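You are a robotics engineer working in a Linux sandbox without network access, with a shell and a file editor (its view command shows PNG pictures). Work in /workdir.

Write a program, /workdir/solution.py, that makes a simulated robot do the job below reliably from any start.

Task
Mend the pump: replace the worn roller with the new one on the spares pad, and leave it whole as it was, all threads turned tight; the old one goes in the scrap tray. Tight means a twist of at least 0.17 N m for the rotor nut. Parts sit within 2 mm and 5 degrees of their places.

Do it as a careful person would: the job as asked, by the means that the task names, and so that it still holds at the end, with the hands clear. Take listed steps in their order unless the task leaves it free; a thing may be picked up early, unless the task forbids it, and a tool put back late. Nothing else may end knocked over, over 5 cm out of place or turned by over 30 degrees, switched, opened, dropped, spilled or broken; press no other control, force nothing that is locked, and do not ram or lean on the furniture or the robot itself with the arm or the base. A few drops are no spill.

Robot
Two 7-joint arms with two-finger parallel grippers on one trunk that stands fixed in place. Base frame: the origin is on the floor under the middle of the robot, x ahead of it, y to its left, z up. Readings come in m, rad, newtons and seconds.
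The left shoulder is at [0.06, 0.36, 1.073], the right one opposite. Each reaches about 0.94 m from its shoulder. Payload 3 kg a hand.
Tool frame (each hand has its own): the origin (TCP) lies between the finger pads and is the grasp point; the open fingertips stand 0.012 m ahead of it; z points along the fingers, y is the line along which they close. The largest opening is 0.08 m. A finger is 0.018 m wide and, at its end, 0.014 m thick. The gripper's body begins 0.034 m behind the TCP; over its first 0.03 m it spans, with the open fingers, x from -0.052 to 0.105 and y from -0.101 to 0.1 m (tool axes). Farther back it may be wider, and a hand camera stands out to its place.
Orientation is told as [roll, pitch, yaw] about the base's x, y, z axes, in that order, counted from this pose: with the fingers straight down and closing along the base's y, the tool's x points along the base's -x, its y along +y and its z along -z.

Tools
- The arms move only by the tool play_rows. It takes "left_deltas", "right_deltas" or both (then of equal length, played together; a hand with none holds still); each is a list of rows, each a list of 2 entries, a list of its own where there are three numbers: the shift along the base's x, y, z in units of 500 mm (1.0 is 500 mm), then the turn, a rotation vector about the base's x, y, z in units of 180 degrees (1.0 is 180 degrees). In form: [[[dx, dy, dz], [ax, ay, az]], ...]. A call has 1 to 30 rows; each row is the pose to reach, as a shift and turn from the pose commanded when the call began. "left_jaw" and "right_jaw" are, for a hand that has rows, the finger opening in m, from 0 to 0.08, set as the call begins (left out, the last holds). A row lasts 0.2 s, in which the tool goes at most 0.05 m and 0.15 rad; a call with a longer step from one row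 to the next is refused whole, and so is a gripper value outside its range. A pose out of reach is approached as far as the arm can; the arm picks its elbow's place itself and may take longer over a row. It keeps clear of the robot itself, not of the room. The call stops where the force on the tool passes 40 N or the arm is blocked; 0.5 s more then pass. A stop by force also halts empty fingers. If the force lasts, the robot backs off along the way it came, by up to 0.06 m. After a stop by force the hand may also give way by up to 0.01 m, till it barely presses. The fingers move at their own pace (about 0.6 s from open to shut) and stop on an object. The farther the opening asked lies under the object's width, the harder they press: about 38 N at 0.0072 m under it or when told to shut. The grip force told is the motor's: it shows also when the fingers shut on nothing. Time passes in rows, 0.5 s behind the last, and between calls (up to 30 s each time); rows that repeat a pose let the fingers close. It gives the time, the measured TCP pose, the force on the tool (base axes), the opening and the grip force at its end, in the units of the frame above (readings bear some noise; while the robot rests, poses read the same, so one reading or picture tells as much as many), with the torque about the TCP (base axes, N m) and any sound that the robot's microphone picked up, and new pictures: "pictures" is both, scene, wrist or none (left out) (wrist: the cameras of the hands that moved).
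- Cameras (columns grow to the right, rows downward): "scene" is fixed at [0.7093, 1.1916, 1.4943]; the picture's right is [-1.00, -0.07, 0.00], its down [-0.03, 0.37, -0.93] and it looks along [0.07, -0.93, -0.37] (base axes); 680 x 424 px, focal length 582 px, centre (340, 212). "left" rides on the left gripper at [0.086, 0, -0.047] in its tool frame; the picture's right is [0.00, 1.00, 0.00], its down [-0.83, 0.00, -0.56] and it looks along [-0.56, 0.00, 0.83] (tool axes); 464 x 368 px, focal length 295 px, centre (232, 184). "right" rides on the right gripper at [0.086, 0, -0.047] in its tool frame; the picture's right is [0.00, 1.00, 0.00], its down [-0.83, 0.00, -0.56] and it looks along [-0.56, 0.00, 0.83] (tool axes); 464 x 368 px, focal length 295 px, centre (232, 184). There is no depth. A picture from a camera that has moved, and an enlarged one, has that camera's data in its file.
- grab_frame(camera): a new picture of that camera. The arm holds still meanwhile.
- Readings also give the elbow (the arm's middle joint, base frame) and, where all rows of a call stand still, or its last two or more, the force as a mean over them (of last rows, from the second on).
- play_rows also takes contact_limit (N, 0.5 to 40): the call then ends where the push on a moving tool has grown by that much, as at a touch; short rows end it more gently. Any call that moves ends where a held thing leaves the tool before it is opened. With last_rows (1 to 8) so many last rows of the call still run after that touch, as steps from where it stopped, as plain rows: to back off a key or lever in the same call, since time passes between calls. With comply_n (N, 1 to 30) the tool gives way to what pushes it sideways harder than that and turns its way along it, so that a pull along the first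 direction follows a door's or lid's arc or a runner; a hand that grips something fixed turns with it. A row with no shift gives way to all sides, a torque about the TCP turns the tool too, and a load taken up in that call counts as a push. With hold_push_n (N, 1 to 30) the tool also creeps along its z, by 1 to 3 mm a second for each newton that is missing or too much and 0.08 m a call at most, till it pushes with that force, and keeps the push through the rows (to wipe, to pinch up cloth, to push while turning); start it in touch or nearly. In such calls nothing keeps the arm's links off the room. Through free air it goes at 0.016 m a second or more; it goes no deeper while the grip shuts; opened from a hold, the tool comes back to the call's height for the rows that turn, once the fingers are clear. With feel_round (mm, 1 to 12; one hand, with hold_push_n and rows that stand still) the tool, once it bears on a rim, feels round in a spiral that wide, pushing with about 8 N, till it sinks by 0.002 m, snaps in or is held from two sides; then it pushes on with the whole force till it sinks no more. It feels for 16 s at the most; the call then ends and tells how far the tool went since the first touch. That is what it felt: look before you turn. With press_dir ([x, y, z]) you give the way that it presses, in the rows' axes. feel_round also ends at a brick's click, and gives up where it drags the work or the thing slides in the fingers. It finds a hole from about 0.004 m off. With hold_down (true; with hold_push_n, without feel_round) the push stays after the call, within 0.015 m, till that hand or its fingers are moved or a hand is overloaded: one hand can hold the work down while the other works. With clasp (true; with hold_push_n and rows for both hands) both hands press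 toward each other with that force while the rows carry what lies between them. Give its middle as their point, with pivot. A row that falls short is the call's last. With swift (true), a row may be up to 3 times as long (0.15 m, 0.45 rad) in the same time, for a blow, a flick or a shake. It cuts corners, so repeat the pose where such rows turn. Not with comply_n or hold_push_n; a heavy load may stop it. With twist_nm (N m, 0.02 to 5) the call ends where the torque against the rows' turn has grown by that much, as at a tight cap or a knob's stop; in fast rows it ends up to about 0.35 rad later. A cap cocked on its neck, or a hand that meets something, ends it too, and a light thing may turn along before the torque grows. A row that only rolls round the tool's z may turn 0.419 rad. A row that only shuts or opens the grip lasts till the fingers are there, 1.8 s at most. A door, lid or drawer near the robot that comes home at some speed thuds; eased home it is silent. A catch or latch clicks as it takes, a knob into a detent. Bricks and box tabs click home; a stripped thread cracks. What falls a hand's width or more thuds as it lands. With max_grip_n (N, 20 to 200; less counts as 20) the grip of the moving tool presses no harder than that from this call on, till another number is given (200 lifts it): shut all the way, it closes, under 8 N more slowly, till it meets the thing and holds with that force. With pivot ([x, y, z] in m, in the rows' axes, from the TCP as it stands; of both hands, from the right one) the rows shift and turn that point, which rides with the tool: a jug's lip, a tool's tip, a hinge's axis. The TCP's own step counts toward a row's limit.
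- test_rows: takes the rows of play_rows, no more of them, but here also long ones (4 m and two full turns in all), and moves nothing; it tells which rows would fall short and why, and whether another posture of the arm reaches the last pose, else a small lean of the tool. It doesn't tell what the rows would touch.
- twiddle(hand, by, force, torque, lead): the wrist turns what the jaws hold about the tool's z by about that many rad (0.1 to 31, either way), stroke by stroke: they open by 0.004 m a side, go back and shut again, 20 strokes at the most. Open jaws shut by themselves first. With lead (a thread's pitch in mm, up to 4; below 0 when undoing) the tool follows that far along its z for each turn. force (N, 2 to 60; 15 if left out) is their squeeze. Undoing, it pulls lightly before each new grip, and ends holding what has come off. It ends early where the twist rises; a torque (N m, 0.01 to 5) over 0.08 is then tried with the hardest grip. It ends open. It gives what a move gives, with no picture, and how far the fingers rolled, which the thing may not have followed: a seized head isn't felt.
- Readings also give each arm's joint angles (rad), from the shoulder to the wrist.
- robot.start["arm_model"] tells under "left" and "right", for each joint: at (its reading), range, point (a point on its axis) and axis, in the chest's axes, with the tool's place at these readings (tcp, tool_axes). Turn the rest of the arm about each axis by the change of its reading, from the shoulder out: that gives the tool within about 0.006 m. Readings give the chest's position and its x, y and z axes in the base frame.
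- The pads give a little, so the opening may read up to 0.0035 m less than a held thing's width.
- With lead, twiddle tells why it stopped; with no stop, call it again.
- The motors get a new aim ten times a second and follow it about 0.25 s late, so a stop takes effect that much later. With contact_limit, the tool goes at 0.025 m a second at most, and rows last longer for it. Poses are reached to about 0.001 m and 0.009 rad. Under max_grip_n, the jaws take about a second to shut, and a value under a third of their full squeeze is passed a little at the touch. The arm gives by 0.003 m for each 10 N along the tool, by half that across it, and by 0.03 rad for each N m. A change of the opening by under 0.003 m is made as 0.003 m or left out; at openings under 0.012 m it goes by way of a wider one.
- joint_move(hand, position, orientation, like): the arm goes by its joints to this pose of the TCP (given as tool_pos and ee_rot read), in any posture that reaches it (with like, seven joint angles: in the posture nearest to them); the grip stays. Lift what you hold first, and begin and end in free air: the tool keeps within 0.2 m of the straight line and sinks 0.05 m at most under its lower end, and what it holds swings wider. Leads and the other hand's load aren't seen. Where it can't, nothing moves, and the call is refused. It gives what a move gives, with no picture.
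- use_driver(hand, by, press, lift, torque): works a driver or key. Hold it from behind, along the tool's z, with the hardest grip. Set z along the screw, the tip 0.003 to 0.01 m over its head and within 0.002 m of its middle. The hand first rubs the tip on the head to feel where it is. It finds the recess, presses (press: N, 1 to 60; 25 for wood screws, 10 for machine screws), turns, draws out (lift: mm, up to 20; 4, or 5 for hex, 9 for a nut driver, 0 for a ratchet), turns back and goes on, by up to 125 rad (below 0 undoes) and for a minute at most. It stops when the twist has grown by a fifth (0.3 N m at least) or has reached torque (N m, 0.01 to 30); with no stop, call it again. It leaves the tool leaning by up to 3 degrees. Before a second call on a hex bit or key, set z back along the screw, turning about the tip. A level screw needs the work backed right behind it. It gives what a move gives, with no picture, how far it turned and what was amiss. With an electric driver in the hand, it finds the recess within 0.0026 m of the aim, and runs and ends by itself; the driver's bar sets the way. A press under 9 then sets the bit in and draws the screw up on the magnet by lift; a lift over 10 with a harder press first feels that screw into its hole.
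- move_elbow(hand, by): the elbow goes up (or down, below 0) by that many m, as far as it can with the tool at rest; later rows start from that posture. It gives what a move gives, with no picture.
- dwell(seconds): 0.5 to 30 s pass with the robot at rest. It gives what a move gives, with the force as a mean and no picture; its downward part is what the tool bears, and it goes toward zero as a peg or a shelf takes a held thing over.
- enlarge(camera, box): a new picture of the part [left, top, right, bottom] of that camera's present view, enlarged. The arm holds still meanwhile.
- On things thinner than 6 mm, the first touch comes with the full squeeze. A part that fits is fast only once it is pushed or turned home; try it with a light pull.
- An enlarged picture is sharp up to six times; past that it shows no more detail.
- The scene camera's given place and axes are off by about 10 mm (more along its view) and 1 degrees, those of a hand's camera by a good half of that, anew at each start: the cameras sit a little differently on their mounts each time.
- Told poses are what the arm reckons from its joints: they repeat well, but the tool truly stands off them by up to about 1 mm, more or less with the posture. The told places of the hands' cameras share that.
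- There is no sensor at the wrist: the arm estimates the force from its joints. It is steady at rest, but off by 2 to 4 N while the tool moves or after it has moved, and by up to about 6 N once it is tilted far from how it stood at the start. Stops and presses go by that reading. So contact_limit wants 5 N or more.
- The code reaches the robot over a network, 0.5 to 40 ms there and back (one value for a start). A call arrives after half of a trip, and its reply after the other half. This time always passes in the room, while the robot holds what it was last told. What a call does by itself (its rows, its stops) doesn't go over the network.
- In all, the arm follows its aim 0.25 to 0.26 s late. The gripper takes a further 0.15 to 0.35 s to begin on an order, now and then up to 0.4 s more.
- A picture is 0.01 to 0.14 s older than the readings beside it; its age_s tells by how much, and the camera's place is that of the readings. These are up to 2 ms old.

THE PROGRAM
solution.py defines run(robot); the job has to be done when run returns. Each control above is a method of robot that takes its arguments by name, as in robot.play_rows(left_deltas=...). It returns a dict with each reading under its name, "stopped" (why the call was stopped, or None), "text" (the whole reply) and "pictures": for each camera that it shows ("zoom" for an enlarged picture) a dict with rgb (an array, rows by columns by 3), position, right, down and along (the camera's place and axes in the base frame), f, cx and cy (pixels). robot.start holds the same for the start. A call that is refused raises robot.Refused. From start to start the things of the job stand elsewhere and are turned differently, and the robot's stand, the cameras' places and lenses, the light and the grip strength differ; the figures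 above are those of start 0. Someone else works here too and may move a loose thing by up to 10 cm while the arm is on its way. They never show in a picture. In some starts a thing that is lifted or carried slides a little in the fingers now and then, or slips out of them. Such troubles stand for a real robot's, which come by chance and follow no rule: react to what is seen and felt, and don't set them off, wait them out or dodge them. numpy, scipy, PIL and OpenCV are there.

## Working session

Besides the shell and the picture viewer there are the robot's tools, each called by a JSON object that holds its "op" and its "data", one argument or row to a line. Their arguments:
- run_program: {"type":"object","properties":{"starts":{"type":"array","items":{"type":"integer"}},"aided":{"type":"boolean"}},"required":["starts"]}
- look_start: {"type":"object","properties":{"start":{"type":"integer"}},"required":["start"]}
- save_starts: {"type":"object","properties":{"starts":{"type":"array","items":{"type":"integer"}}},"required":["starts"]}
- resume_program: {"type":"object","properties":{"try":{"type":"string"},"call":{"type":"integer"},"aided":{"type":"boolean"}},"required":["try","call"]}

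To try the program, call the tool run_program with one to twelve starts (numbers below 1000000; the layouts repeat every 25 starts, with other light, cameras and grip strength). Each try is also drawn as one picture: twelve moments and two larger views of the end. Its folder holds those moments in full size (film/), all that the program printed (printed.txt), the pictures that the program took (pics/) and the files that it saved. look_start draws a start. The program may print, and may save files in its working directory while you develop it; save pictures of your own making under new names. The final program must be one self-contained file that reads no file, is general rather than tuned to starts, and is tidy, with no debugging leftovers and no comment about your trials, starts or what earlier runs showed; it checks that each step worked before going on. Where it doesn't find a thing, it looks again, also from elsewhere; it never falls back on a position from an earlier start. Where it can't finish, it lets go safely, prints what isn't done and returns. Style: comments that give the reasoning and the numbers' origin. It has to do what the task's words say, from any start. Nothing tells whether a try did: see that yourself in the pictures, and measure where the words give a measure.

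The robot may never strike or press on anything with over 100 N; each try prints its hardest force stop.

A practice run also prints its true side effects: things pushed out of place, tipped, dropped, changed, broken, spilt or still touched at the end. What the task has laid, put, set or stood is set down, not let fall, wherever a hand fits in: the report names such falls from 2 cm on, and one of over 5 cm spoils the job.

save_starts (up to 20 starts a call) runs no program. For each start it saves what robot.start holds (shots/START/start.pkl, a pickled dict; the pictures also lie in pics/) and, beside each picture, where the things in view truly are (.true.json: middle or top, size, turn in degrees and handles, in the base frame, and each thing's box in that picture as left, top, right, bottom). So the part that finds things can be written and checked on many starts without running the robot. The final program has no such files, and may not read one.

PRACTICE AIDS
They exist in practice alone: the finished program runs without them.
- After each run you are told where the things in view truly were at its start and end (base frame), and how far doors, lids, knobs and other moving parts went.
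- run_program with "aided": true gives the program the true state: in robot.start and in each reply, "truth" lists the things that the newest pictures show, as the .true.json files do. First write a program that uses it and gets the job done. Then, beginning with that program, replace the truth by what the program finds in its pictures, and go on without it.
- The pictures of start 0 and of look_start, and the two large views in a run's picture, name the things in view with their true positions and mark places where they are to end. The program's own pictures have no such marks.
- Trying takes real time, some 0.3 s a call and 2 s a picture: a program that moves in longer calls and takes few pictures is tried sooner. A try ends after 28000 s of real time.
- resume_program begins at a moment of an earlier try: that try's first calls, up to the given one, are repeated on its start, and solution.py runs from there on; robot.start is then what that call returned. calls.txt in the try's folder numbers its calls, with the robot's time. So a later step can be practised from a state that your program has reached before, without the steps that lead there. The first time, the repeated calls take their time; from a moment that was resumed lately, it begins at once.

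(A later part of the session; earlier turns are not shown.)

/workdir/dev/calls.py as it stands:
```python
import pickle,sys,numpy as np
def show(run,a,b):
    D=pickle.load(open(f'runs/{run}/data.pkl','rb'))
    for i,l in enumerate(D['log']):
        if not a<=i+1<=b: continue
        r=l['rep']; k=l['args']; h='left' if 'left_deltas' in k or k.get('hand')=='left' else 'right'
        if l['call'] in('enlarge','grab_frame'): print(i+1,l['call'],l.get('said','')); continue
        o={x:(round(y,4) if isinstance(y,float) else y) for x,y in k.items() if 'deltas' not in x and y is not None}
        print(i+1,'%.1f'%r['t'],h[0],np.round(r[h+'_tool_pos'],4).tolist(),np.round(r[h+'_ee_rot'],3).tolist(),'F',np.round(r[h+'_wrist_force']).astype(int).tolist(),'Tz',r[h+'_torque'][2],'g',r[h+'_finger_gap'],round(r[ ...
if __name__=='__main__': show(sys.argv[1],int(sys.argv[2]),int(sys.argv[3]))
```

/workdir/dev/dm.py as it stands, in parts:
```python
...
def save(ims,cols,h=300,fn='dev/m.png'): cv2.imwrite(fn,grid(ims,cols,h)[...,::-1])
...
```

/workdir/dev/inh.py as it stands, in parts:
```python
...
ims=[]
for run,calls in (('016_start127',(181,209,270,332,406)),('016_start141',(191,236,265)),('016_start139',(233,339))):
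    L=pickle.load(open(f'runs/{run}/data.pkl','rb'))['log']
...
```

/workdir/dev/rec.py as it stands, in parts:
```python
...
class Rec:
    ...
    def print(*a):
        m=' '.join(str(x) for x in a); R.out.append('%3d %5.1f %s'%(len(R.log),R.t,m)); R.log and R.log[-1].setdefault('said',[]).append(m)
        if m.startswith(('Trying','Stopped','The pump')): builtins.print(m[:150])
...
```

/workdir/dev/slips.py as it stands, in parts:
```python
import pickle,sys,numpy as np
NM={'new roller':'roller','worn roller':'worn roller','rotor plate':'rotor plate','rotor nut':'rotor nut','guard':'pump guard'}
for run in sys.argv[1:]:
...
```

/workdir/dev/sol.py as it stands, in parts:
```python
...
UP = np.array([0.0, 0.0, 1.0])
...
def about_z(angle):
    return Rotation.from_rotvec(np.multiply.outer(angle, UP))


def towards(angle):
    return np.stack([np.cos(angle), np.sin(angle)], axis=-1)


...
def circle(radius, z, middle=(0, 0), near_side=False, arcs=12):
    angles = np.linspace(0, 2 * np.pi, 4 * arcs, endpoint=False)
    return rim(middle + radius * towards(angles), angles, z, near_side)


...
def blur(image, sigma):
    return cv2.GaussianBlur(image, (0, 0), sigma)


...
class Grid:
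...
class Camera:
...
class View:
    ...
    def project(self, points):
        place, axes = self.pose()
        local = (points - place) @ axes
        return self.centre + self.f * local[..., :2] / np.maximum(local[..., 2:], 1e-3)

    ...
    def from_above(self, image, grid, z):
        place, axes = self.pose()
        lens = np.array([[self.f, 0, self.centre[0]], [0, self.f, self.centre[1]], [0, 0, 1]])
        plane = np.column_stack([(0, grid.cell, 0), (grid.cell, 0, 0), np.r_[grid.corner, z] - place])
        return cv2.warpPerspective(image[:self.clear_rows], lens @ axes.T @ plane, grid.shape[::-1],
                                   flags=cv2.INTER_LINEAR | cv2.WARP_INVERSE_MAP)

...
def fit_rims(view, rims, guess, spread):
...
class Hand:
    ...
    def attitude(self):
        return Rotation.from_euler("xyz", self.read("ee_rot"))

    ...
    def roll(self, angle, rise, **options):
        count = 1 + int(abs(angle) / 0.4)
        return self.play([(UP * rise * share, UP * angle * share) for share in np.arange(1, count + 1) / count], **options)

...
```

```bash
cd /workdir; cat > dev/hvlib.py <<'E'
import sys,pickle,glob,numpy as np,cv2
sys.path.insert(0,'dev'); import sol,dm
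def load(pat='*'):
    out=[]
    for f in sorted(glob.glob(f'dev/hv/{pat}.pkl')): out+=pickle.load(open(f,'rb'))
    return out
def view(e):
    c=sol.Camera(); c.mount=e['mount'].copy(); c.white=e['white']; return sol.View(e['pic'],c)
TN={'new roller':'roller','worn roller':'worn roller','rotor plate':'rotor plate','rotor nut':'rotor nut','guard':'pump guard'}
def true_of(e,name,near):
    T=[t for t in e['truth'] or [] if t['name']==TN.get(name,'peristaltic pump')]
    if not T: return None
    t=min(T,key=lambda t:np.linalg.norm(np.array(t['centre'])-near)); c=np.array(t['centre'],float); yaw=np.radians(t['yaw']+90)
    if name=='rotor': return np.r_[c[0]+0.008,c[1],0.933],yaw,0
    if name=='rotor plate': c[:2]+=0.007*sol.towards(yaw)
    c[2]=t['foot_top_z'][0]; return c,yaw,t['tilt']
def bright(rgb):
    x=np.asarray(rgb,np.float32); return np.uint8(np.clip((x/np.percentile(x,98))**0.6*255,0,255))
def dots(im,v,pts,col=(255,0,0)):
    for p in v.project(pts.reshape(-1,3)): cv2.circle(im,(int(round(p[0])),int(round(p[1]))),1,col,-1)
    return im
E
cat > dev/t1.py <<'E'
from hvlib import *
J=sol.Job.__new__(sol.Job)
RIM={'guard':sol.KNOB_RIMS,'rotor nut':sol.NUT_RIMS,'rotor plate':sol.PLATE_RIMS,'worn roller':sol.ROLLER_RIMS,'new roller':sol.ROLLER_RIMS,'rotor':sol.ROTOR_RIMS}
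ims=[]
want={('016_start125',56),('016_start125',223),('016_start125',336),('016_start125',218),('016_start127',222),('016_start149',153),('016_start136',127),('016_start135',165),('016_start135',168),('016_start136',145),('016_start136',266),('016_start138',216)}
for e in load():
    if 'name' in e and ((e['run'],e['call']) in want or e['run']=='016_start135' and e['name']=='new roller' and len([1 for i in ims if 0])==0 and e['call']<175):
        v=view(e); im=bright(e['pic']['rgb']); t=true_of(e,e['name'],e['guess'][:3])
        if t is not None: dots(im,v,sol.about_z(t[1]).apply(RIM[e['name']][...,:3].reshape(-1,3))+t[0])
        cv2.putText(im,f"{e['run'][-3:]} {e['call']}",(5,20),0,0.7,(0,255,0),2); ims.append(im)
dm.save(ims[:12],4,300)
E
python3 dev/t1.py
```

```text
(no output)
```

View /workdir/dev/m.png

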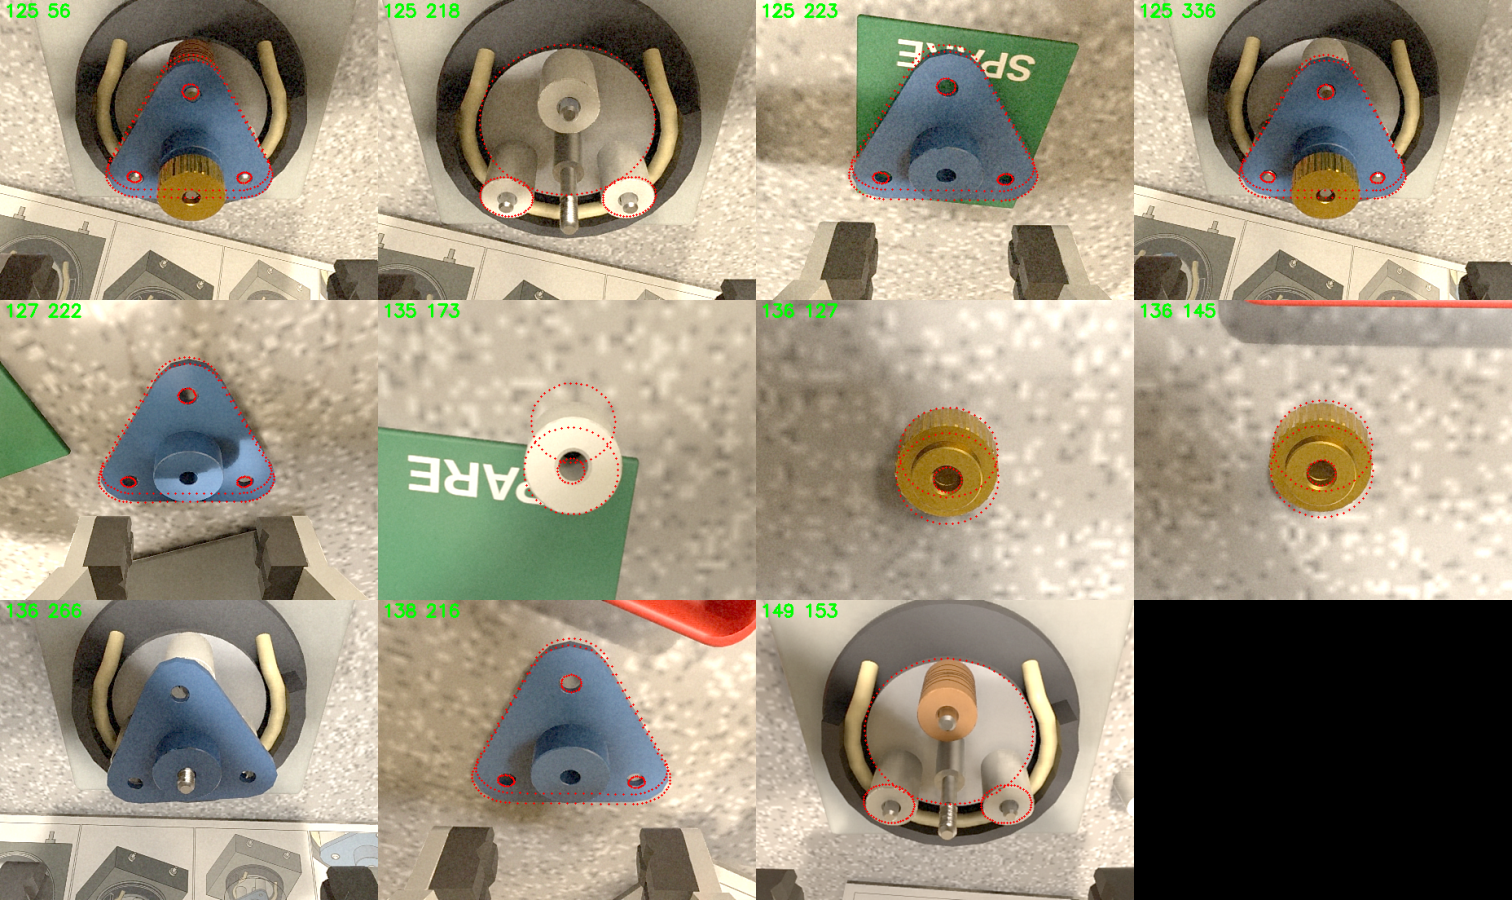

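```bash
cd /workdir; python3 dev/calls.py 016_start141 30 38 | cut -c1-100; cat > solution.py <<'E'
import numpy as np
from scipy.spatial.transform import Rotation as Ro
H='left'
def run(robot):
    S=dict(r=robot.start)
    def pose(): return np.array(S['r'][H+'_tool_pos']),Ro.from_euler('xyz',S['r'][H+'_ee_rot'])
    def go(p,R,step=0.03,**k):
        p0,R0=pose(); d=np.array(p)-p0; w=(R*R0.inv()).as_rotvec(); n=1+int(max(np.linalg.norm(d)/step,np.linalg.norm(w)/0.14))
        S['r']=robot.play_rows(**{H+'_deltas':[[list(d*i/n/0.5),list(w*i/n/np.pi)] for i in range(1,n+1)]},**k); return S['r']['stopped']
    P=np.array([0.70,0.27,0])
    go(pose()[0]+[0,0,0.05],pose()[1]); 
    for yaw,axis,angs in ((-90,'y',(-30,-40,-50,-60,-70)),(0,'x',(-20,-35)),(60,'y',(40,50,60,70))):
        go(P+[0,0,1.1],Ro.from_euler('z',yaw,degrees=True),left_jaw=0.033)
        for a in angs:
            R=Ro.from_euler('z',yaw,degrees=True)*Ro.from_euler(axis,a,degrees=True)
            go(P+[0,0,0.98],R); go(P+[0,0,0.965],R)
            st=go(P+[0,0,0.875],R,0.004,contact_limit=7)
            p,Q=pose(); print(yaw,axis,a,'h %.4f'%(p[2]-0.87),np.round(p[:2],3),'err %.1f'%np.degrees((Q*R.inv()).magnitude()),bool(st),S['r'][H+'_joint angles'][4:])
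            go(P+[0,0,0.98],R)
E
```

```text
30 enlarge ['M guard [0.7029 0.0189 0.92  ] 0.000 q0.88']
31 38.4 l [0.703, 0.0192, 1.0602] [-0.002, 0.002, 0.003] F [0, 0, 0] Tz 0.05 g 0.0119 0 [0.012]  
32 43.0 l [0.7032, 0.0193, 1.0365] [0.0, 0.002, 0.003] F [-1, -2, -1] Tz 0.08 g 0.0119 0 [7] nd): th
33 45.1 l [0.7031, 0.019, 1.0365] [0.002, -0.003, 0.004] F [-3, 0, 9] Tz 0.09 g 0.0115 0 [10]  
34 45.9 l [0.7033, 0.0189, 1.0537] [0.007, -0.002, 0.003] F [-2, -1, -1] Tz 0.08 g 0.0119 0 []  
35 53.2 l [0.7027, 0.0189, 1.0788] [-0.004, 0.005, -3.011] F [-2, -1, 0] Tz 0.09 g 0.0801 0 [0.08]  
36 53.9 l [0.7028, 0.0185, 1.0793] [-0.004, -0.003, 3.14] F [0, -2, 1] Tz 0.04 g 0.0801 0 [0.08]  
37 enlarge ['M guard [0.7043 0.0208 0.9205] 0.000 q0.96']
38 59.0 l [0.7041, 0.0209, 1.0805] [-0.002, 0.002, -0.129] F [0, -2, 0] Tz -0.1 g 0.0801 0 [0.08]  
```

{"op": "resume_program", "data": {
  "try": "016_start141",
  "call": 29,
  "aided": true
}}

```text
start 141: the program ran to its end; ended at 129 s after 48 calls; force stops 0; side effects: none; picture: runs/019_start141/film.png
truly, at the start (base frame, m): roller middle [0.717, 0.044, 0.947], turned -90.0 degrees; roller middle [0.717, -0.004, 0.947], turned -90.0 degrees; roller middle [0.825, 0.15, 0.884], turned 96.0 degrees; rotor plate middle [0.696, 0.02, 0.969], turned -90.0 degrees; rotor nut middle [0.703, 0.02, 0.984], turned -90.0 degrees; pump guard middle [0.703, 0.02, 0.972], turned -90.0 degrees; worn roller middle [0.675, 0.02, 0.947], turned -90.0 degrees; scrap top [0.668, -0.18, 0.874], turned -90.0 degrees; spares pad middle [0.658, 0.2, 0.871], turned -90.0 degrees; scrap tray middle [0.668, -0.18, 0.882], turned -90.0 degrees; peristaltic pump middle [0.695, 0.02, 0.93], turned -90.0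 degrees
truly, at the end (base frame, m): roller middle [0.717, 0.044, 0.947], turned -90.0 degrees; roller middle [0.825, 0.15, 0.884], turned 96.0 degrees; rotor plate middle [0.696, 0.02, 0.969], turned -90.0 degrees; rotor nut middle [0.703, 0.02, 0.984], turned -90.0 degrees; pump guard middle [0.703, 0.02, 0.972], turned -90.0 degrees; worn roller middle [0.675, 0.02, 0.947], turned -90.0 degrees; scrap top [0.668, -0.18, 0.874], turned -90.0 degrees; spares pad middle [0.658, 0.2, 0.871], turned -90.0 degrees; peristaltic pump middle [0.695, 0.02, 0.93], turned -90.0 degrees; leaflet middle [0.967, 0.02, 1.003], turned -92.0 degrees
truly, parts that move: left lab cupboard door turns from 0 (shut) to 108 (open) degrees: 0 at the start, 0 to 0 on the way, 0 at the end
-90 y -30 h 0.0154 [0.7  0.27] err 0.4 True [0.456, 0.801, -1.883]
-90 y -40 h 0.0233 [0.7  0.27] err 0.4 True [0.616, 0.874, -2.018]
-90 y -50 h 0.0419 [0.7  0.27] err 0.2 True [0.749, 0.984, -2.117]
-90 y -60 h 0.0587 [0.7  0.27] err 0.9 True [0.852, 1.089, -2.187]
-90 y -70 h 0.0793 [0.7  0.27] err 0.1 True [0.949, 1.216, -2.244]
0 x -20 h 0.0221 [0.7  0.27] err 0.1 True [0.29, 0.775, -0.147]
0 x -35 h 0.0279 [0.7  0.27] err 0.2 True [0.565, 0.86, -0.391]
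60 y 40 h 0.0155 [0.701 0.27 ] err 0.6 True [0.464, 1.319, 0.833]
60 y 50 h 0.0151 [0.7  0.27] err 0.2 True [0.552, 1.477, 0.812]
60 y 60 h 0.0228 [0.7  0.27] err 0.3 True [0.625, 1.63, 0.815]
60 y 70 h 0.0333 [0.7  0.27] err 0.3 True [0.696, 1.78, 0.846]
```

```bash
cd /workdir; python3 - <<'E'
import pickle
D=pickle.load(open('runs/016_start141/data.pkl','rb')); print(D['start']['arm_model']['left']['range'],D['start']['arm_model']['right']['range'][4:])
E
cat > dev/t2.py <<'E'
from hvlib import *
# rectified close-ups of the plate (top face) and of the nut both ways up, with a millimetre scale
ims=[]
E=[e for e in load('016_start1[23]*') if 'name' in e]
def rect(e,c,z,size):
    v=view(e); v.clear_rows=10000; g=sol.Grid(c,(size,size),size/600); im=v.from_above(bright(e['pic']['rgb']),g,z); return np.ascontiguousarray(im),g
for e in E:
    k=(e['run'][-3:],e['call'])
    if k==('127',222):
        pose,q=sol.fit_rims(view(e),sol.PLATE_RIMS,e['guess'],np.array([(0.005,0,0,0,0,0),(0,0.005,0,0,0,0),(0,0,0,0,0,0.1)]))
        im,g=rect(e,pose[:2],pose[2]+0.005,0.09); P=sol.about_z(pose[5]).apply(sol.PLATE_RIMS[...,:3].reshape(-1,3))+pose[:3]
        for p in P[P[:,2]>pose[2]+0.004]: c=(p[:2]-g.corner)/g.cell; cv2.circle(im,(int(round(c[1])),int(round(c[0]))),1,(255,0,0),-1)
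        ims.append(im)
    if k in(('136',149),('127',317)): ims.append(bright(e['pic']['rgb'])[34:334,82:382])
for e in load('016_start136'):
    if e['held']=='rotor nut' and e['call']>140: ims.append(bright(e['pic']['rgb'])[68:368,82:382])
dm.save(ims,4,440)
E
python3 dev/t2.py
```

```text
[[-2.86234, 2.86234], [-1.72788, 1.72788], [-2.86234, 2.86234], [0.10472, 3.03687], [-2.86234, 2.86234], [-0.57596, 3.12414], [-3.64774, 2.07694]] [[-2.86234, 2.86234], [-0.57596, 3.12414], [-3.64774, 2.07694]]
```

View /workdir/dev/m.png

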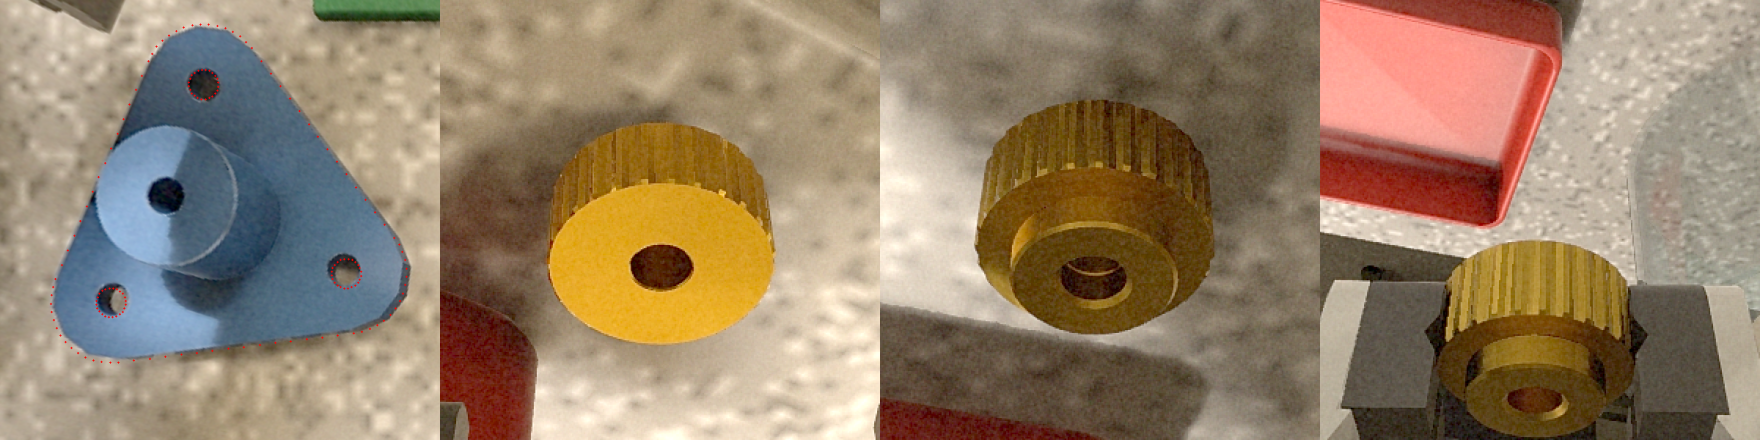

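```bash
cd /workdir; cp dev/sol.py dev/sol_v1.py; cat > dev/edges.py <<'E'
import numpy as np, cv2
from scipy.spatial.transform import Rotation
from sol import UP, about_z, blur

def towards(angle):
    return np.stack([np.cos(angle), np.sin(angle), 0 * angle], axis=-1)

def rim(points, outward, face, convex):
    ends = np.broadcast_to(face * UP, points.shape)
    return np.c_[points, np.cross(UP, outward), ends, outward if convex else ends, np.zeros(len(points))].reshape(-1, 4, 13)

def circle(radius, z, face, convex=True, middle=0, arcs=12):
    outward = towards(np.linspace(0, 2 * np.pi, 4 * arcs, endpoint=False))
    return rim(middle + radius * outward + z * UP, outward, face, convex)

def cylinder(radius, bottom, top, middle=0):
    heights = np.linspace(bottom, top, 2 + 4 * round((top - bottom) / 0.007))[1:-1]
    flanks = [[*(middle + z * UP), *(side * UP), *UP, *-UP, radius] for side in (1, -1) for z in heights]
    return np.concatenate([circle(radius, bottom, -1, middle=middle), circle(radius, top, 1, middle=middle), np.reshape(flanks, (-1, 4, 13))])

def hole(radius, z, face, middle=0):
    return circle(radius, z, face, False, middle, arcs=6)

PINS = 0.028 * towards(np.pi + np.arange(3) * 2 * np.pi / 3)

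def triangle(radius, z, face, ra=None):
    rims = []
    for corner, following in zip(PINS, np.roll(PINS, -1, axis=0)):
        outward = towards(np.arctan2(corner[1], corner[0]) + np.linspace(-np.pi / 3, np.pi / 3, 16))
        rims.append(rim(corner + (ra or radius) * outward + z * UP, outward, face, True))
        rims.append(rim(np.linspace(corner, following, 24) + radius * outward[-1] + z * UP, np.tile(outward[-1], (24, 1)), face, True))
    return np.concatenate(rims)

def contrast(view, rims, places, turns, gap, offset=0.0):
    eye, axes = view.pose()
    turns, places = np.float32(axes.T @ turns), np.float32((places - eye) @ axes)
    vectors = (np.float32(rims[..., :12]).reshape(-1, 3) @ turns.transpose(0, 2, 1)).reshape(len(turns), -1, 4, 4, 3)
    points = vectors[..., 0, :] + places[:, None, None]
    across = np.cross(points, vectors[..., 1, :])
    across /= np.linalg.norm(across, axis=-1, keepdims=True)
    image = blur(view.colour, max(0.7, 0.6 * gap * view.f / np.linalg.norm(places[0])))
    sides = []
    for shift in (offset - gap, offset + gap):
        spots = points + np.float32(rims[..., 12:] + shift) * across
        pixels = np.float32(view.centre + view.f * spots[..., :2] / spots[..., 2:]).reshape(len(turns), -1, 2)
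        sides.append(cv2.remap(image, pixels, None, cv2.INTER_LINEAR, borderValue=(np.nan,) * 3).reshape(points.shape))
    step = np.linalg.norm(np.mean(sides[1] - sides[0], axis=2), axis=2)
    facing = np.sum(vectors[:, :, 1, 2:] * points[:, :, 1:2], axis=3).min(axis=2) <= 0
    return np.where(facing, step, np.nan)

def fit_rims(views, rims, place, attitude, spread):
    random = np.random.default_rng(0)
    middle = rims[..., :3].mean(axis=(0, 1)) * UP
    size = np.abs(rims[..., :3] - middle).max()
    def posed(changes):
        turns = (Rotation.from_rotvec(changes[:, 3:]) * attitude).as_matrix()
        return place + attitude.apply(middle) + changes[:, :3] - turns @ middle, turns
    trials = random.uniform(-1, 1, (1000 * len(spread), len(spread)))
    for _ in range(12):
        changes = trials @ spread
        gap = np.clip(0.5 * np.max(np.std(changes, axis=0) * (1, 1, 1, size, size, size)), 0.00025 * len(views), 0.0012)
        steps = np.nan_to_num(np.hstack([contrast(view, rims, *posed(changes), gap) for view in views]))
        best = trials[np.argsort(-np.sum(steps / (steps + 0.15), axis=1))[:25]]
        trials = random.multivariate_normal(best[:10].mean(axis=0), 1.5 * np.cov(best.T), 150 * len(spread))
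    places, turns = posed(best.mean(axis=0, keepdims=True) @ spread)
    inside, on, outside = (np.hstack([contrast(view, rims, places, turns, 0.0003, offset)[0] for view in views]) for offset in (-0.0009, 0, 0.0009))
    return places[0], Rotation.from_matrix(turns[0]), np.sum(on > 1.2 * np.maximum(inside, outside) + 0.01) / max(np.sum(np.isfinite(on)), len(on) / 3)

cat=np.concatenate
def plate(rs=0.012,ra=0.0116,rh=0.003,t=0.005,hub=0.013):
    return cat([triangle(rs,t,1,ra),triangle(rs,0,-1,ra),circle(hub,0.016,1),hole(0.0033,0.016,1)]+[hole(rh,t,1,p) for p in PINS])
RIM={'guard':cat([circle(0.014,0.104,1),circle(0.014,0.099,-1),circle(0.011,0.082,-1)]),
 'rotor nut':cat([cylinder(0.0122,0.004,0.014),hole(0.0033,0.014,1),hole(0.0033,0,-1),circle(0.008,0,-1,False)]),
 'rotor plate':plate(),
 'new roller':cat([cylinder(0.0104,0,0.028),hole(0.003,0.028,1),hole(0.003,0,-1)]),
 'rotor':cat([circle(0.0104,0.028,1,middle=p) for p in PINS[1:]]+[circle(0.038,0,1,arcs=24)])}
RIM['worn roller']=RIM['new roller']
E
cat > dev/t3.py <<'E'
from hvlib import *
import edges as ed,time
from edges import *
E=[e for e in load() if 'name' in e and not e['loose']]
def fit(e,rims):
    d=e['doubt']; sp=[(d,0,0,0,0,0),(0,d,0,0,0,0)]+([(0,0,0,0,0,0.15)] if e['name'] in('rotor','rotor plate') else [])
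    g=e['guess']; return fit_rims([view(e)],rims,g[:3],about_z(g[5]),np.array(sp))
def profile(name,groups,n=24):
    S=[e for e in E if e['name']==name and e['ok'] and (name!='rotor plate' or 'rotor nut' not in e['fitted'])]; S=S[::max(1,len(S)//n)]
    offs=np.arange(-0.001,0.00101,0.0001); acc={k:0 for k in groups}
    for e in S:
        p,A,q=fit(e,RIM[name]); v=view(e)
        for k,r in groups.items():
            c=np.array([np.nanmean((lambda s:s/(s+0.15))(contrast(v,r,p[None],A.as_matrix()[None],0.0002,o))) for o in offs]); acc[k]=acc[k]+np.nan_to_num(c)/len(S)
    for k in groups: print(name,k,'best offset %.1f mm'%(1000*offs[np.argmax(acc[k])]),np.round(acc[k][::2],2))
T=triangle(0.012,0.005,1,0.0116); B=triangle(0.012,0,-1,0.0116); arc=np.tile(np.arange(10)<4,3)
t=time.time()
profile('rotor plate',dict(arc=T[arc],side=T[~arc],barc=B[arc],bside=B[~arc],hub=circle(0.013,0.016,1),bore=hole(0.0033,0.016,1),holes=cat([hole(0.003,0.005,1,p) for p in PINS])))
profile('rotor nut',dict(top=circle(0.0122,0.014,1),bot=circle(0.0122,0.004,-1),flank=cylinder(0.0122,0.004,0.014)[24:],hole=hole(0.0033,0.014,1)))
profile('new roller',dict(top=circle(0.0104,0.028,1),bot=circle(0.0104,0,-1),flank=cylinder(0.0104,0,0.028)[24:],hole=hole(0.003,0.028,1)))
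profile('worn roller',dict(top=circle(0.0104,0.028,1),bot=circle(0.0104,0,-1),flank=cylinder(0.0104,0,0.028)[24:],hole=hole(0.003,0.028,1)))
profile('guard',dict(top=circle(0.014,0.104,1),b=circle(0.014,0.099,-1),c=circle(0.011,0.082,-1)))
print(time.time()-t)
E
python3 dev/t3.py 2>&1 | grep -v Warn
```

```text
rotor plate arc best offset 0.3 mm [0.12 0.15 0.21 0.31 0.43 0.54 0.59 0.6  0.55 0.48 0.42]
rotor plate side best offset 0.4 mm [0.12 0.14 0.19 0.28 0.4  0.51 0.58 0.6  0.59 0.56 0.51]
rotor plate barc best offset 0.0 mm [0.37 0.42 0.49 0.57 0.64 0.67 0.65 0.58 0.49 0.42 0.35]
rotor plate bside best offset 0.0 mm [0.32 0.42 0.5  0.55 0.6  0.64 0.62 0.54 0.44 0.35 0.29]
rotor plate hub best offset -0.2 mm [0.27 0.31 0.39 0.49 0.53 0.51 0.41 0.33 0.27 0.23 0.22]
rotor plate bore best offset -0.1 mm [0.49 0.53 0.59 0.62 0.65 0.65 0.59 0.52 0.43 0.34 0.25]
rotor plate holes best offset 0.0 mm [0.43 0.45 0.51 0.58 0.64 0.69 0.68 0.66 0.6  0.48 0.33]
rotor nut top best offset -0.1 mm [0.19 0.22 0.36 0.6  0.75 0.76 0.67 0.57 0.42 0.35 0.31]
rotor nut bot best offset 0.0 mm [0.35 0.37 0.43 0.58 0.72 0.76 0.71 0.54 0.38 0.32 0.32]
rotor nut flank best offset 0.3 mm [0.37 0.39 0.41 0.5  0.6  0.74 0.78 0.77 0.7  0.5  0.31]
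rotor nut hole best offset 0.0 mm [0.4  0.42 0.46 0.55 0.77 0.86 0.82 0.73 0.52 0.31 0.2 ]
new roller top best offset 0.0 mm [0.08 0.12 0.2  0.36 0.58 0.7  0.65 0.48 0.31 0.26 0.24]
new roller bot best offset -0.1 mm [0.19 0.22 0.25 0.37 0.46 0.46 0.32 0.22 0.18 0.17 0.17]
new roller flank best offset 0.1 mm [0.22 0.24 0.28 0.33 0.42 0.65 0.67 0.56 0.34 0.25 0.21]
new roller hole best offset 0.1 mm [0.33 0.34 0.35 0.42 0.58 0.7  0.71 0.58 0.49 0.49 0.51]
worn roller top best offset 0.0 mm [0.25 0.25 0.36 0.53 0.63 0.74 0.66 0.4  0.31 0.29 0.29]
worn roller bot best offset -0.2 mm [0.31 0.35 0.46 0.67 0.77 0.71 0.53 0.38 0.32 0.31 0.29]
worn roller flank best offset 0.1 mm [0.4  0.39 0.38 0.42 0.63 0.87 0.88 0.69 0.22 0.15 0.11]
worn roller hole best offset 0.8 mm [0.34 0.35 0.41 0.45 0.52 0.59 0.55 0.54 0.59 0.63 0.61]
guard top best offset -0.1 mm [0.2  0.22 0.33 0.54 0.74 0.75 0.61 0.37 0.27 0.24 0.23]
guard b best offset 0.0 mm [0.34 0.33 0.36 0.47 0.6  0.64 0.5  0.28 0.2  0.19 0.22]
guard c best offset -0.1 mm [0.29 0.33 0.42 0.64 0.83 0.84 0.7  0.37 0.18 0.14 0.14]
37.69249129295349
```

```bash
cd /workdir && ls dev && sed -n 1,330p dev/sol.py
```

```text
calls.py
dm.py
e1.py
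e2.py
e3.py
e4.py
e5.py
e6.py
e7.py
e8.py
edges.py
h.py
harvest.py
hv
hvlib.py
inh.py
ins.py
lay.py
lib.py
m.png
m13.pkl
m_scene0.png
m_scene1.png
m_w0.png
m_w1.png
m_w2.png
mk.sh
mont.py
mounts.pkl
rec.py
replay.py
slips.py
sol.py
sol_v1.py
src
t1.py
t2.py
t3.py
t_cal.py
t_cal2.py
t_coarse.py
t_dim.py
t_dim2.py
t_fit.py
t_map.py
t_sv.py
tw.py
vis0.py
"""Replace the worn roller of a peristaltic pump."""
from dataclasses import dataclass, field
from itertools import combinations

import cv2
import numpy as np
from scipy.optimize import least_squares
from scipy.spatial.transform import Rotation

UP = np.array([0.0, 0.0, 1.0])
USUAL_BENCH = 0.87
FINGERTIP, BODY = 0.012, 0.034
ARM_LENGTH, WRIST_OFFSET, HAND_LENGTH = 0.719, 0.088, 0.207
PITCH, THREAD_TURNS = 0.001, 6
SHAFT_TOP, PIN_TOP, TRACK_TOP = 0.120, 0.097, 0.080
TRAY_FLOOR, TRAY_RIM, PAD_TOP = 0.004, 0.025, 0.003


class Stuck(Exception):
    """The job cannot go on."""


class Mishap(Exception):
    """A step went wrong in a way that another attempt may mend."""


class Slipped(Mishap):
    """The held part left the fingers."""


# ---------------------------------------------------------------- geometry

def about_z(angle):
    return Rotation.from_rotvec(np.multiply.outer(angle, UP))


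def towards(angle):
    return np.stack([np.cos(angle), np.sin(angle)], axis=-1)


def distance(a, b):
    return np.linalg.norm(np.asarray(a)[..., :2] - np.asarray(b)[..., :2], axis=-1)


def rim(places, angles, z, near_side):
    ones = np.ones(len(angles))
    return np.c_[places, z * ones, towards(angles), 0 * ones, near_side * ones].reshape(-1, 4, 7)


def circle(radius, z, middle=(0, 0), near_side=False, arcs=12):
    angles = np.linspace(0, 2 * np.pi, 4 * arcs, endpoint=False)
    return rim(middle + radius * towards(angles), angles, z, near_side)


def rounded_triangle(corners, radius, z, near_side=False):
    rims = []
    for corner, following in zip(corners, np.roll(corners, -1, axis=0)):
        angles = np.arctan2(corner[1], corner[0]) + np.linspace(-np.pi / 3, np.pi / 3, 16)
        rims.append(rim(corner + radius * towards(angles), angles, z, near_side))
        side = np.linspace(corner, following, 16) + radius * towards(angles[-1])
        rims.append(rim(side, np.full(16, angles[-1]), z, near_side))
    return np.concatenate(rims)


PINS = 0.028 * towards(np.pi + np.arange(3) * 2 * np.pi / 3)
KNOB_RIMS = np.concatenate([circle(0.014, 0.104), circle(0.014, 0.099, near_side=True),
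                            circle(0.011, 0.082, near_side=True)])
NUT_RIMS = np.concatenate([circle(0.012, 0.014), circle(0.0033, 0.014, arcs=6), circle(0.0123, 0, near_side=True)])
PLATE_RIMS = np.concatenate([rounded_triangle(PINS, 0.0123, 0.005), rounded_triangle(PINS, 0.0123, 0, near_side=True)]
                            + [circle(0.003, 0.005, pin, arcs=6) for pin in PINS])
ROLLER_RIMS = np.concatenate([circle(0.0104, 0.028), circle(0.003, 0.0275, arcs=6), circle(0.0104, 0, near_side=True)])
ROTOR_RIMS = np.concatenate([circle(0.0104, 0.028, pin) for pin in PINS[1:]] + [circle(0.038, 0, arcs=24)])

GREY, BLUE, BRASS, RED, GREEN = np.float32([(1 / 3,) * 3, (-1, 0, 1), (0.5, 0.5, -1), (1, -1, 0), (-1, 1, 0)])


@dataclass(eq=False)
class Part:
    name: str
    rims: np.ndarray
    radius: float
    height: float
    seat: float
    entry: float = 0.0
    width: float = 0.0
    sink: float = 0.0
    tint: np.ndarray = None
    blob: tuple = ()
    keyed: bool = False
    place: np.ndarray = field(default_factory=lambda: np.zeros(3))
    yaw: float = 0.0
    spot: np.ndarray = None

    @property
    def grip_height(self):
        return self.height - self.sink


# ---------------------------------------------------------------- pictures

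def blur(image, sigma):
    return cv2.GaussianBlur(image, (0, 0), sigma)


def ramp(value, low, high):
    return np.clip((value - low) / (high - low), 0, 1).astype(np.float32)


class Grid:
    def __init__(self, middle, size, cell):
        self.cell = cell
        self.corner = np.asarray(middle)[:2] - np.asarray(size) / 2
        self.shape = (round(size[0] / cell), round(size[1] / cell))

    def place(self, cells):
        return self.corner + np.asarray(cells) * self.cell

    def places(self):
        return self.place(np.moveaxis(np.indices(self.shape), 0, -1))

    def peak(self, image):
        return self.place(np.unravel_index(image.argmax(), self.shape))

    def read(self, image, places):
        cells = np.clip(np.rint((places[..., :2] - self.corner) / self.cell).astype(int), 0, np.array(self.shape) - 1)
        return image[cells[..., 0], cells[..., 1]]

    def disc(self, radius):
        return cv2.getStructuringElement(cv2.MORPH_ELLIPSE, (2 * round(radius / self.cell) + 1,) * 2)

    def ring_mean(self, image, inner, outer):
        half = int(outer / self.cell)
        radius = np.hypot(*np.mgrid[-half:half + 1, -half:half + 1]) * self.cell
        ring = ((radius >= inner) & (radius <= outer)).astype(np.float32)
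        return cv2.filter2D(image, -1, ring / ring.sum())

    def room(self, blocked):
        return cv2.distanceTransform(np.uint8(~blocked), cv2.DIST_L2, 5) * self.cell


class Camera:
    def __init__(self):
        self.mount = np.zeros(6)
        self.white = None


class View:
    def __init__(self, picture, camera):
        self.camera, self.f = camera, picture["f"]
        self.centre = np.array([picture["cx"], picture["cy"]]) - 0.5
        self.told_place = np.array(picture["position"], float)
        self.told_axes = Rotation.from_matrix(np.column_stack([picture[k] for k in ("right", "down", "along")]))
        self.clear_rows = int(self.centre[1] + 0.22 * self.f)
        colour = np.log(np.asarray(picture["rgb"], np.float32) + 8)
        if camera.white is None:
            camera.white = np.median(colour[:self.clear_rows], axis=(0, 1))
        self.colour = colour - camera.white

    def pose(self):
        shift, turn = np.split(self.camera.mount, 2)
        return self.told_place + self.told_axes.apply(shift), (self.told_axes * Rotation.from_rotvec(turn)).as_matrix()

    def project(self, points):
        place, axes = self.pose()
        local = (points - place) @ axes
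        return self.centre + self.f * local[..., :2] / np.maximum(local[..., 2:], 1e-3)

    def on_level(self, pixels, z):
        place, axes = self.pose()
        rays = np.c_[(pixels - self.centre) / self.f, np.ones(len(pixels))] @ axes.T
        return place[:2] + rays[:, :2] * (z - place[2]) / rays[:, 2:]

    def from_above(self, image, grid, z):
        place, axes = self.pose()
        lens = np.array([[self.f, 0, self.centre[0]], [0, self.f, self.centre[1]], [0, 0, 1]])
        plane = np.column_stack([(0, grid.cell, 0), (grid.cell, 0, 0), np.r_[grid.corner, z] - place])
        return cv2.warpPerspective(image[:self.clear_rows], lens @ axes.T @ plane, grid.shape[::-1],
                                   flags=cv2.INTER_LINEAR | cv2.WARP_INVERSE_MAP)

    def covers(self, grid, z, margin):
        seen = self.from_above(np.ones(self.colour.shape[:2], np.float32), grid, z)
        return cv2.erode(seen, grid.disc(margin)) > 0.99


def grain(view, grid, z):
    flat = view.from_above(view.colour @ GREY, grid, z)
    fine = blur(flat, 0.8) - blur(flat, 3)
    return view.covers(grid, z, 0.005) * fine / np.sqrt(blur(fine ** 2, 5) + 1e-4)


def match_patches(first, second, reach, half=16):
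    found, wide = [], half + reach
    for row in range(wide, first.shape[0] - wide, 24):
        for col in range(wide, first.shape[1] - wide, 24):
            patch = np.s_[row - half:row + half, col - half:col + half]
            if not (first[patch].all() and second[patch].all()):
                continue
            window = second[row - wide:row + wide, col - wide:col + wide]
            fit = cv2.matchTemplate(window, first[patch], cv2.TM_CCOEFF_NORMED)
            _, best, _, (j, i) = cv2.minMaxLoc(fit)
            if best < 0.55 or not (0 < i < 2 * reach and 0 < j < 2 * reach):
                continue
            before, after = np.array([fit[i - 1, j], fit[i, j - 1]]), np.array([fit[i + 1, j], fit[i, j + 1]])
            sharpness = 2 * best - before - after
            if sharpness.min() > 0.04:
                found.append([(row, col), (row + i - reach, col + j - reach) + (after - before) / (2 * sharpness)])
    return np.reshape(found, (-1, 2, 2))


def calibrate(views, grid, bench):
    camera = views[0].camera
    for reach in (30, 20, 4):
        pairs = []
        for (a, grain_a), (b, grain_b) in combinations([(view, grain(view, grid, bench)) for view in views], 2):
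            places = np.insert(grid.place(match_patches(grain_a, grain_b, reach)), 2, bench, axis=2)
            pairs.append((a, a.project(places[:, 0]), b, b.project(places[:, 1])))
        weights = np.concatenate([np.full((len(in_a), 1), np.sqrt(4 / (len(in_a) + 12))) for _, in_a, _, _ in pairs])

        def misfit(mount):
            camera.mount = mount
            gaps = np.concatenate([a.on_level(in_a, bench) - b.on_level(in_b, bench) for a, in_a, b, in_b in pairs])
            return np.r_[(weights * np.arcsinh(gaps / 0.0005)).ravel(), mount / 0.006]

        camera.mount = least_squares(misfit, camera.mount, x_scale=0.01, method="lm").x
    return len(weights) > 150


def bare_bench(views, grid, z):
    agreement = np.zeros(grid.shape, np.float32)
    for a, b in combinations([grain(view, grid, z) for view in views], 2):
        energy = np.sqrt((blur(a * a, 4) + 0.05) * (blur(b * b, 4) + 0.05))
        for shift in ((0, 0), (0, 1), (1, 0), (0, -1), (-1, 0)):
            agreement = np.maximum(agreement, blur(a * np.roll(b, shift, (0, 1)), 4) / energy)
    bare = cv2.morphologyEx(np.uint8(blur(agreement, 2) > 0.62), cv2.MORPH_CLOSE, grid.disc(0.004))
    return cv2.morphologyEx(bare, cv2.MORPH_OPEN, grid.disc(0.012)) > 0


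def mean_over_views(views, grid, z, score):
    seen = [view.covers(grid, z, 0.012) for view in views]
    return np.sum([covered * score(view) for view, covered in zip(views, seen)], axis=0) / (np.sum(seen, axis=0) + 0.5)


def coloured(views, grid, z, tint, least):
    def share(view):
        return view.from_above(ramp(blur(view.colour, 1) @ tint, 0.8 * least, least), grid, z)

    return cv2.morphologyEx(np.uint8(mean_over_views(views, grid, z, share) > 0.4), cv2.MORPH_OPEN, grid.disc(0.004)) > 0


def likeness(views, grid, part, foot):
    level, face, *around = part.blob

    def score(view):
        image = view.from_above(view.colour @ part.tint, grid, foot + level)
        return grid.ring_mean(image, *face) - np.max([grid.ring_mean(image, *ring) for ring in around], axis=0)

    return mean_over_views(views, grid, foot + level, score)


def pump_likeness(views, grid, z):
    total = 0
    for view in views:
        colour = blur(view.colour, 1)
        blue = ramp(colour @ BLUE, 0.25, 0.5)
        dark = ramp(-colour @ GREY, 0.1, 0.4) * (1 - blue)
        total += (grid.ring_mean(view.from_above(blue, grid, z), 0, 0.032)
                  * grid.ring_mean(view.from_above(dark, grid, z - 0.02), 0.046, 0.06))
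    return total / len(views)


def contrast(view, rims, poses, gap, offset=0.0):
    turns = (Rotation.from_rotvec(poses[:, 3:] * (1, 1, 0)) * about_z(poses[:, 5])).as_matrix()
    points = np.einsum("nij,akj->naki", turns, rims[..., :3], optimize=True) + poses[:, None, None, :3]
    normals = np.einsum("nij,akj->naki", turns, rims[..., 3:6], optimize=True)
    sight = view.pose()[0] - points[:, :, 1]
    image = blur(view.colour, max(0.7, 0.6 * gap * view.f / np.linalg.norm(sight[0, 0])))
    sides = []
    for shift in (offset - gap, offset + gap):
        pixels = np.float32(view.project(points + shift * normals)).reshape(len(poses), -1, 2)
        sides.append(cv2.remap(image, pixels, None, cv2.INTER_LINEAR, borderValue=(np.nan,) * 3).reshape(points.shape))
    step = np.linalg.norm(np.mean(sides[1] - sides[0], axis=2), axis=2)
    hidden = (rims[:, 0, 6] > 0) & (np.sum(sight * normals[:, :, 1], axis=2) < 0)
    return np.where(hidden, np.nan, step)


def fit_rims(view, rims, guess, spread):
    random = np.random.default_rng(0)
    size = np.abs(rims[..., :3]).max()
    trials = random.uniform(-1, 1, (1000 * len(spread), len(spread)))
    for _ in range(12):
        poses = guess + trials @ spread
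        scatter = np.max(np.std(poses, axis=0) * (1, 1, 1, size, size, size))
        steps = np.nan_to_num(contrast(view, rims, poses, np.clip(0.5 * scatter, 0.00025, 0.0012)))
        best = trials[np.argsort(-np.sum(steps / (steps + 0.15), axis=1))[:25]]
        trials = random.multivariate_normal(best[:10].mean(axis=0), 1.5 * np.cov(best.T), 150 * len(spread))
    pose = guess + best.mean(axis=0) @ spread
    inside, on, outside = (contrast(view, rims, pose[None], 0.0003, offset)[0] for offset in (-0.0009, 0, 0.0009))
    return pose, np.sum(on > 1.2 * np.maximum(inside, outside) + 0.01) / max(np.sum(np.isfinite(on)), len(rims) / 2)


# ---------------------------------------------------------------- one arm

class Hand:
    def __init__(self, robot, name):
        self.robot, self.name, self.reading = robot, name, robot.start
        self.side = 1 if name == "left" else -1
        model = robot.start["arm_model"][name]
        self.shoulder = np.add(robot.start["chest position"], model["point"][0])
        self.roll_sign = np.sign(model["axis"][6][2])
        self.roll_range = np.sort(self.roll_sign * np.array(model["range"][6]))
        self.yaw = self.read("ee_rot")[2]
        self.camera = Camera()
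        self.trued = False
        self.holding = None

    def read(self, what):
        return np.array(self.reading[f"{self.name}_{what}"])

    @property
    def tcp(self):
        return self.read("tool_pos")

    @property
    def attitude(self):
        return Rotation.from_euler("xyz", self.read("ee_rot"))

    @property
    def wrist_roll(self):
        return self.roll_sign * self.read("joint angles")[6]
```

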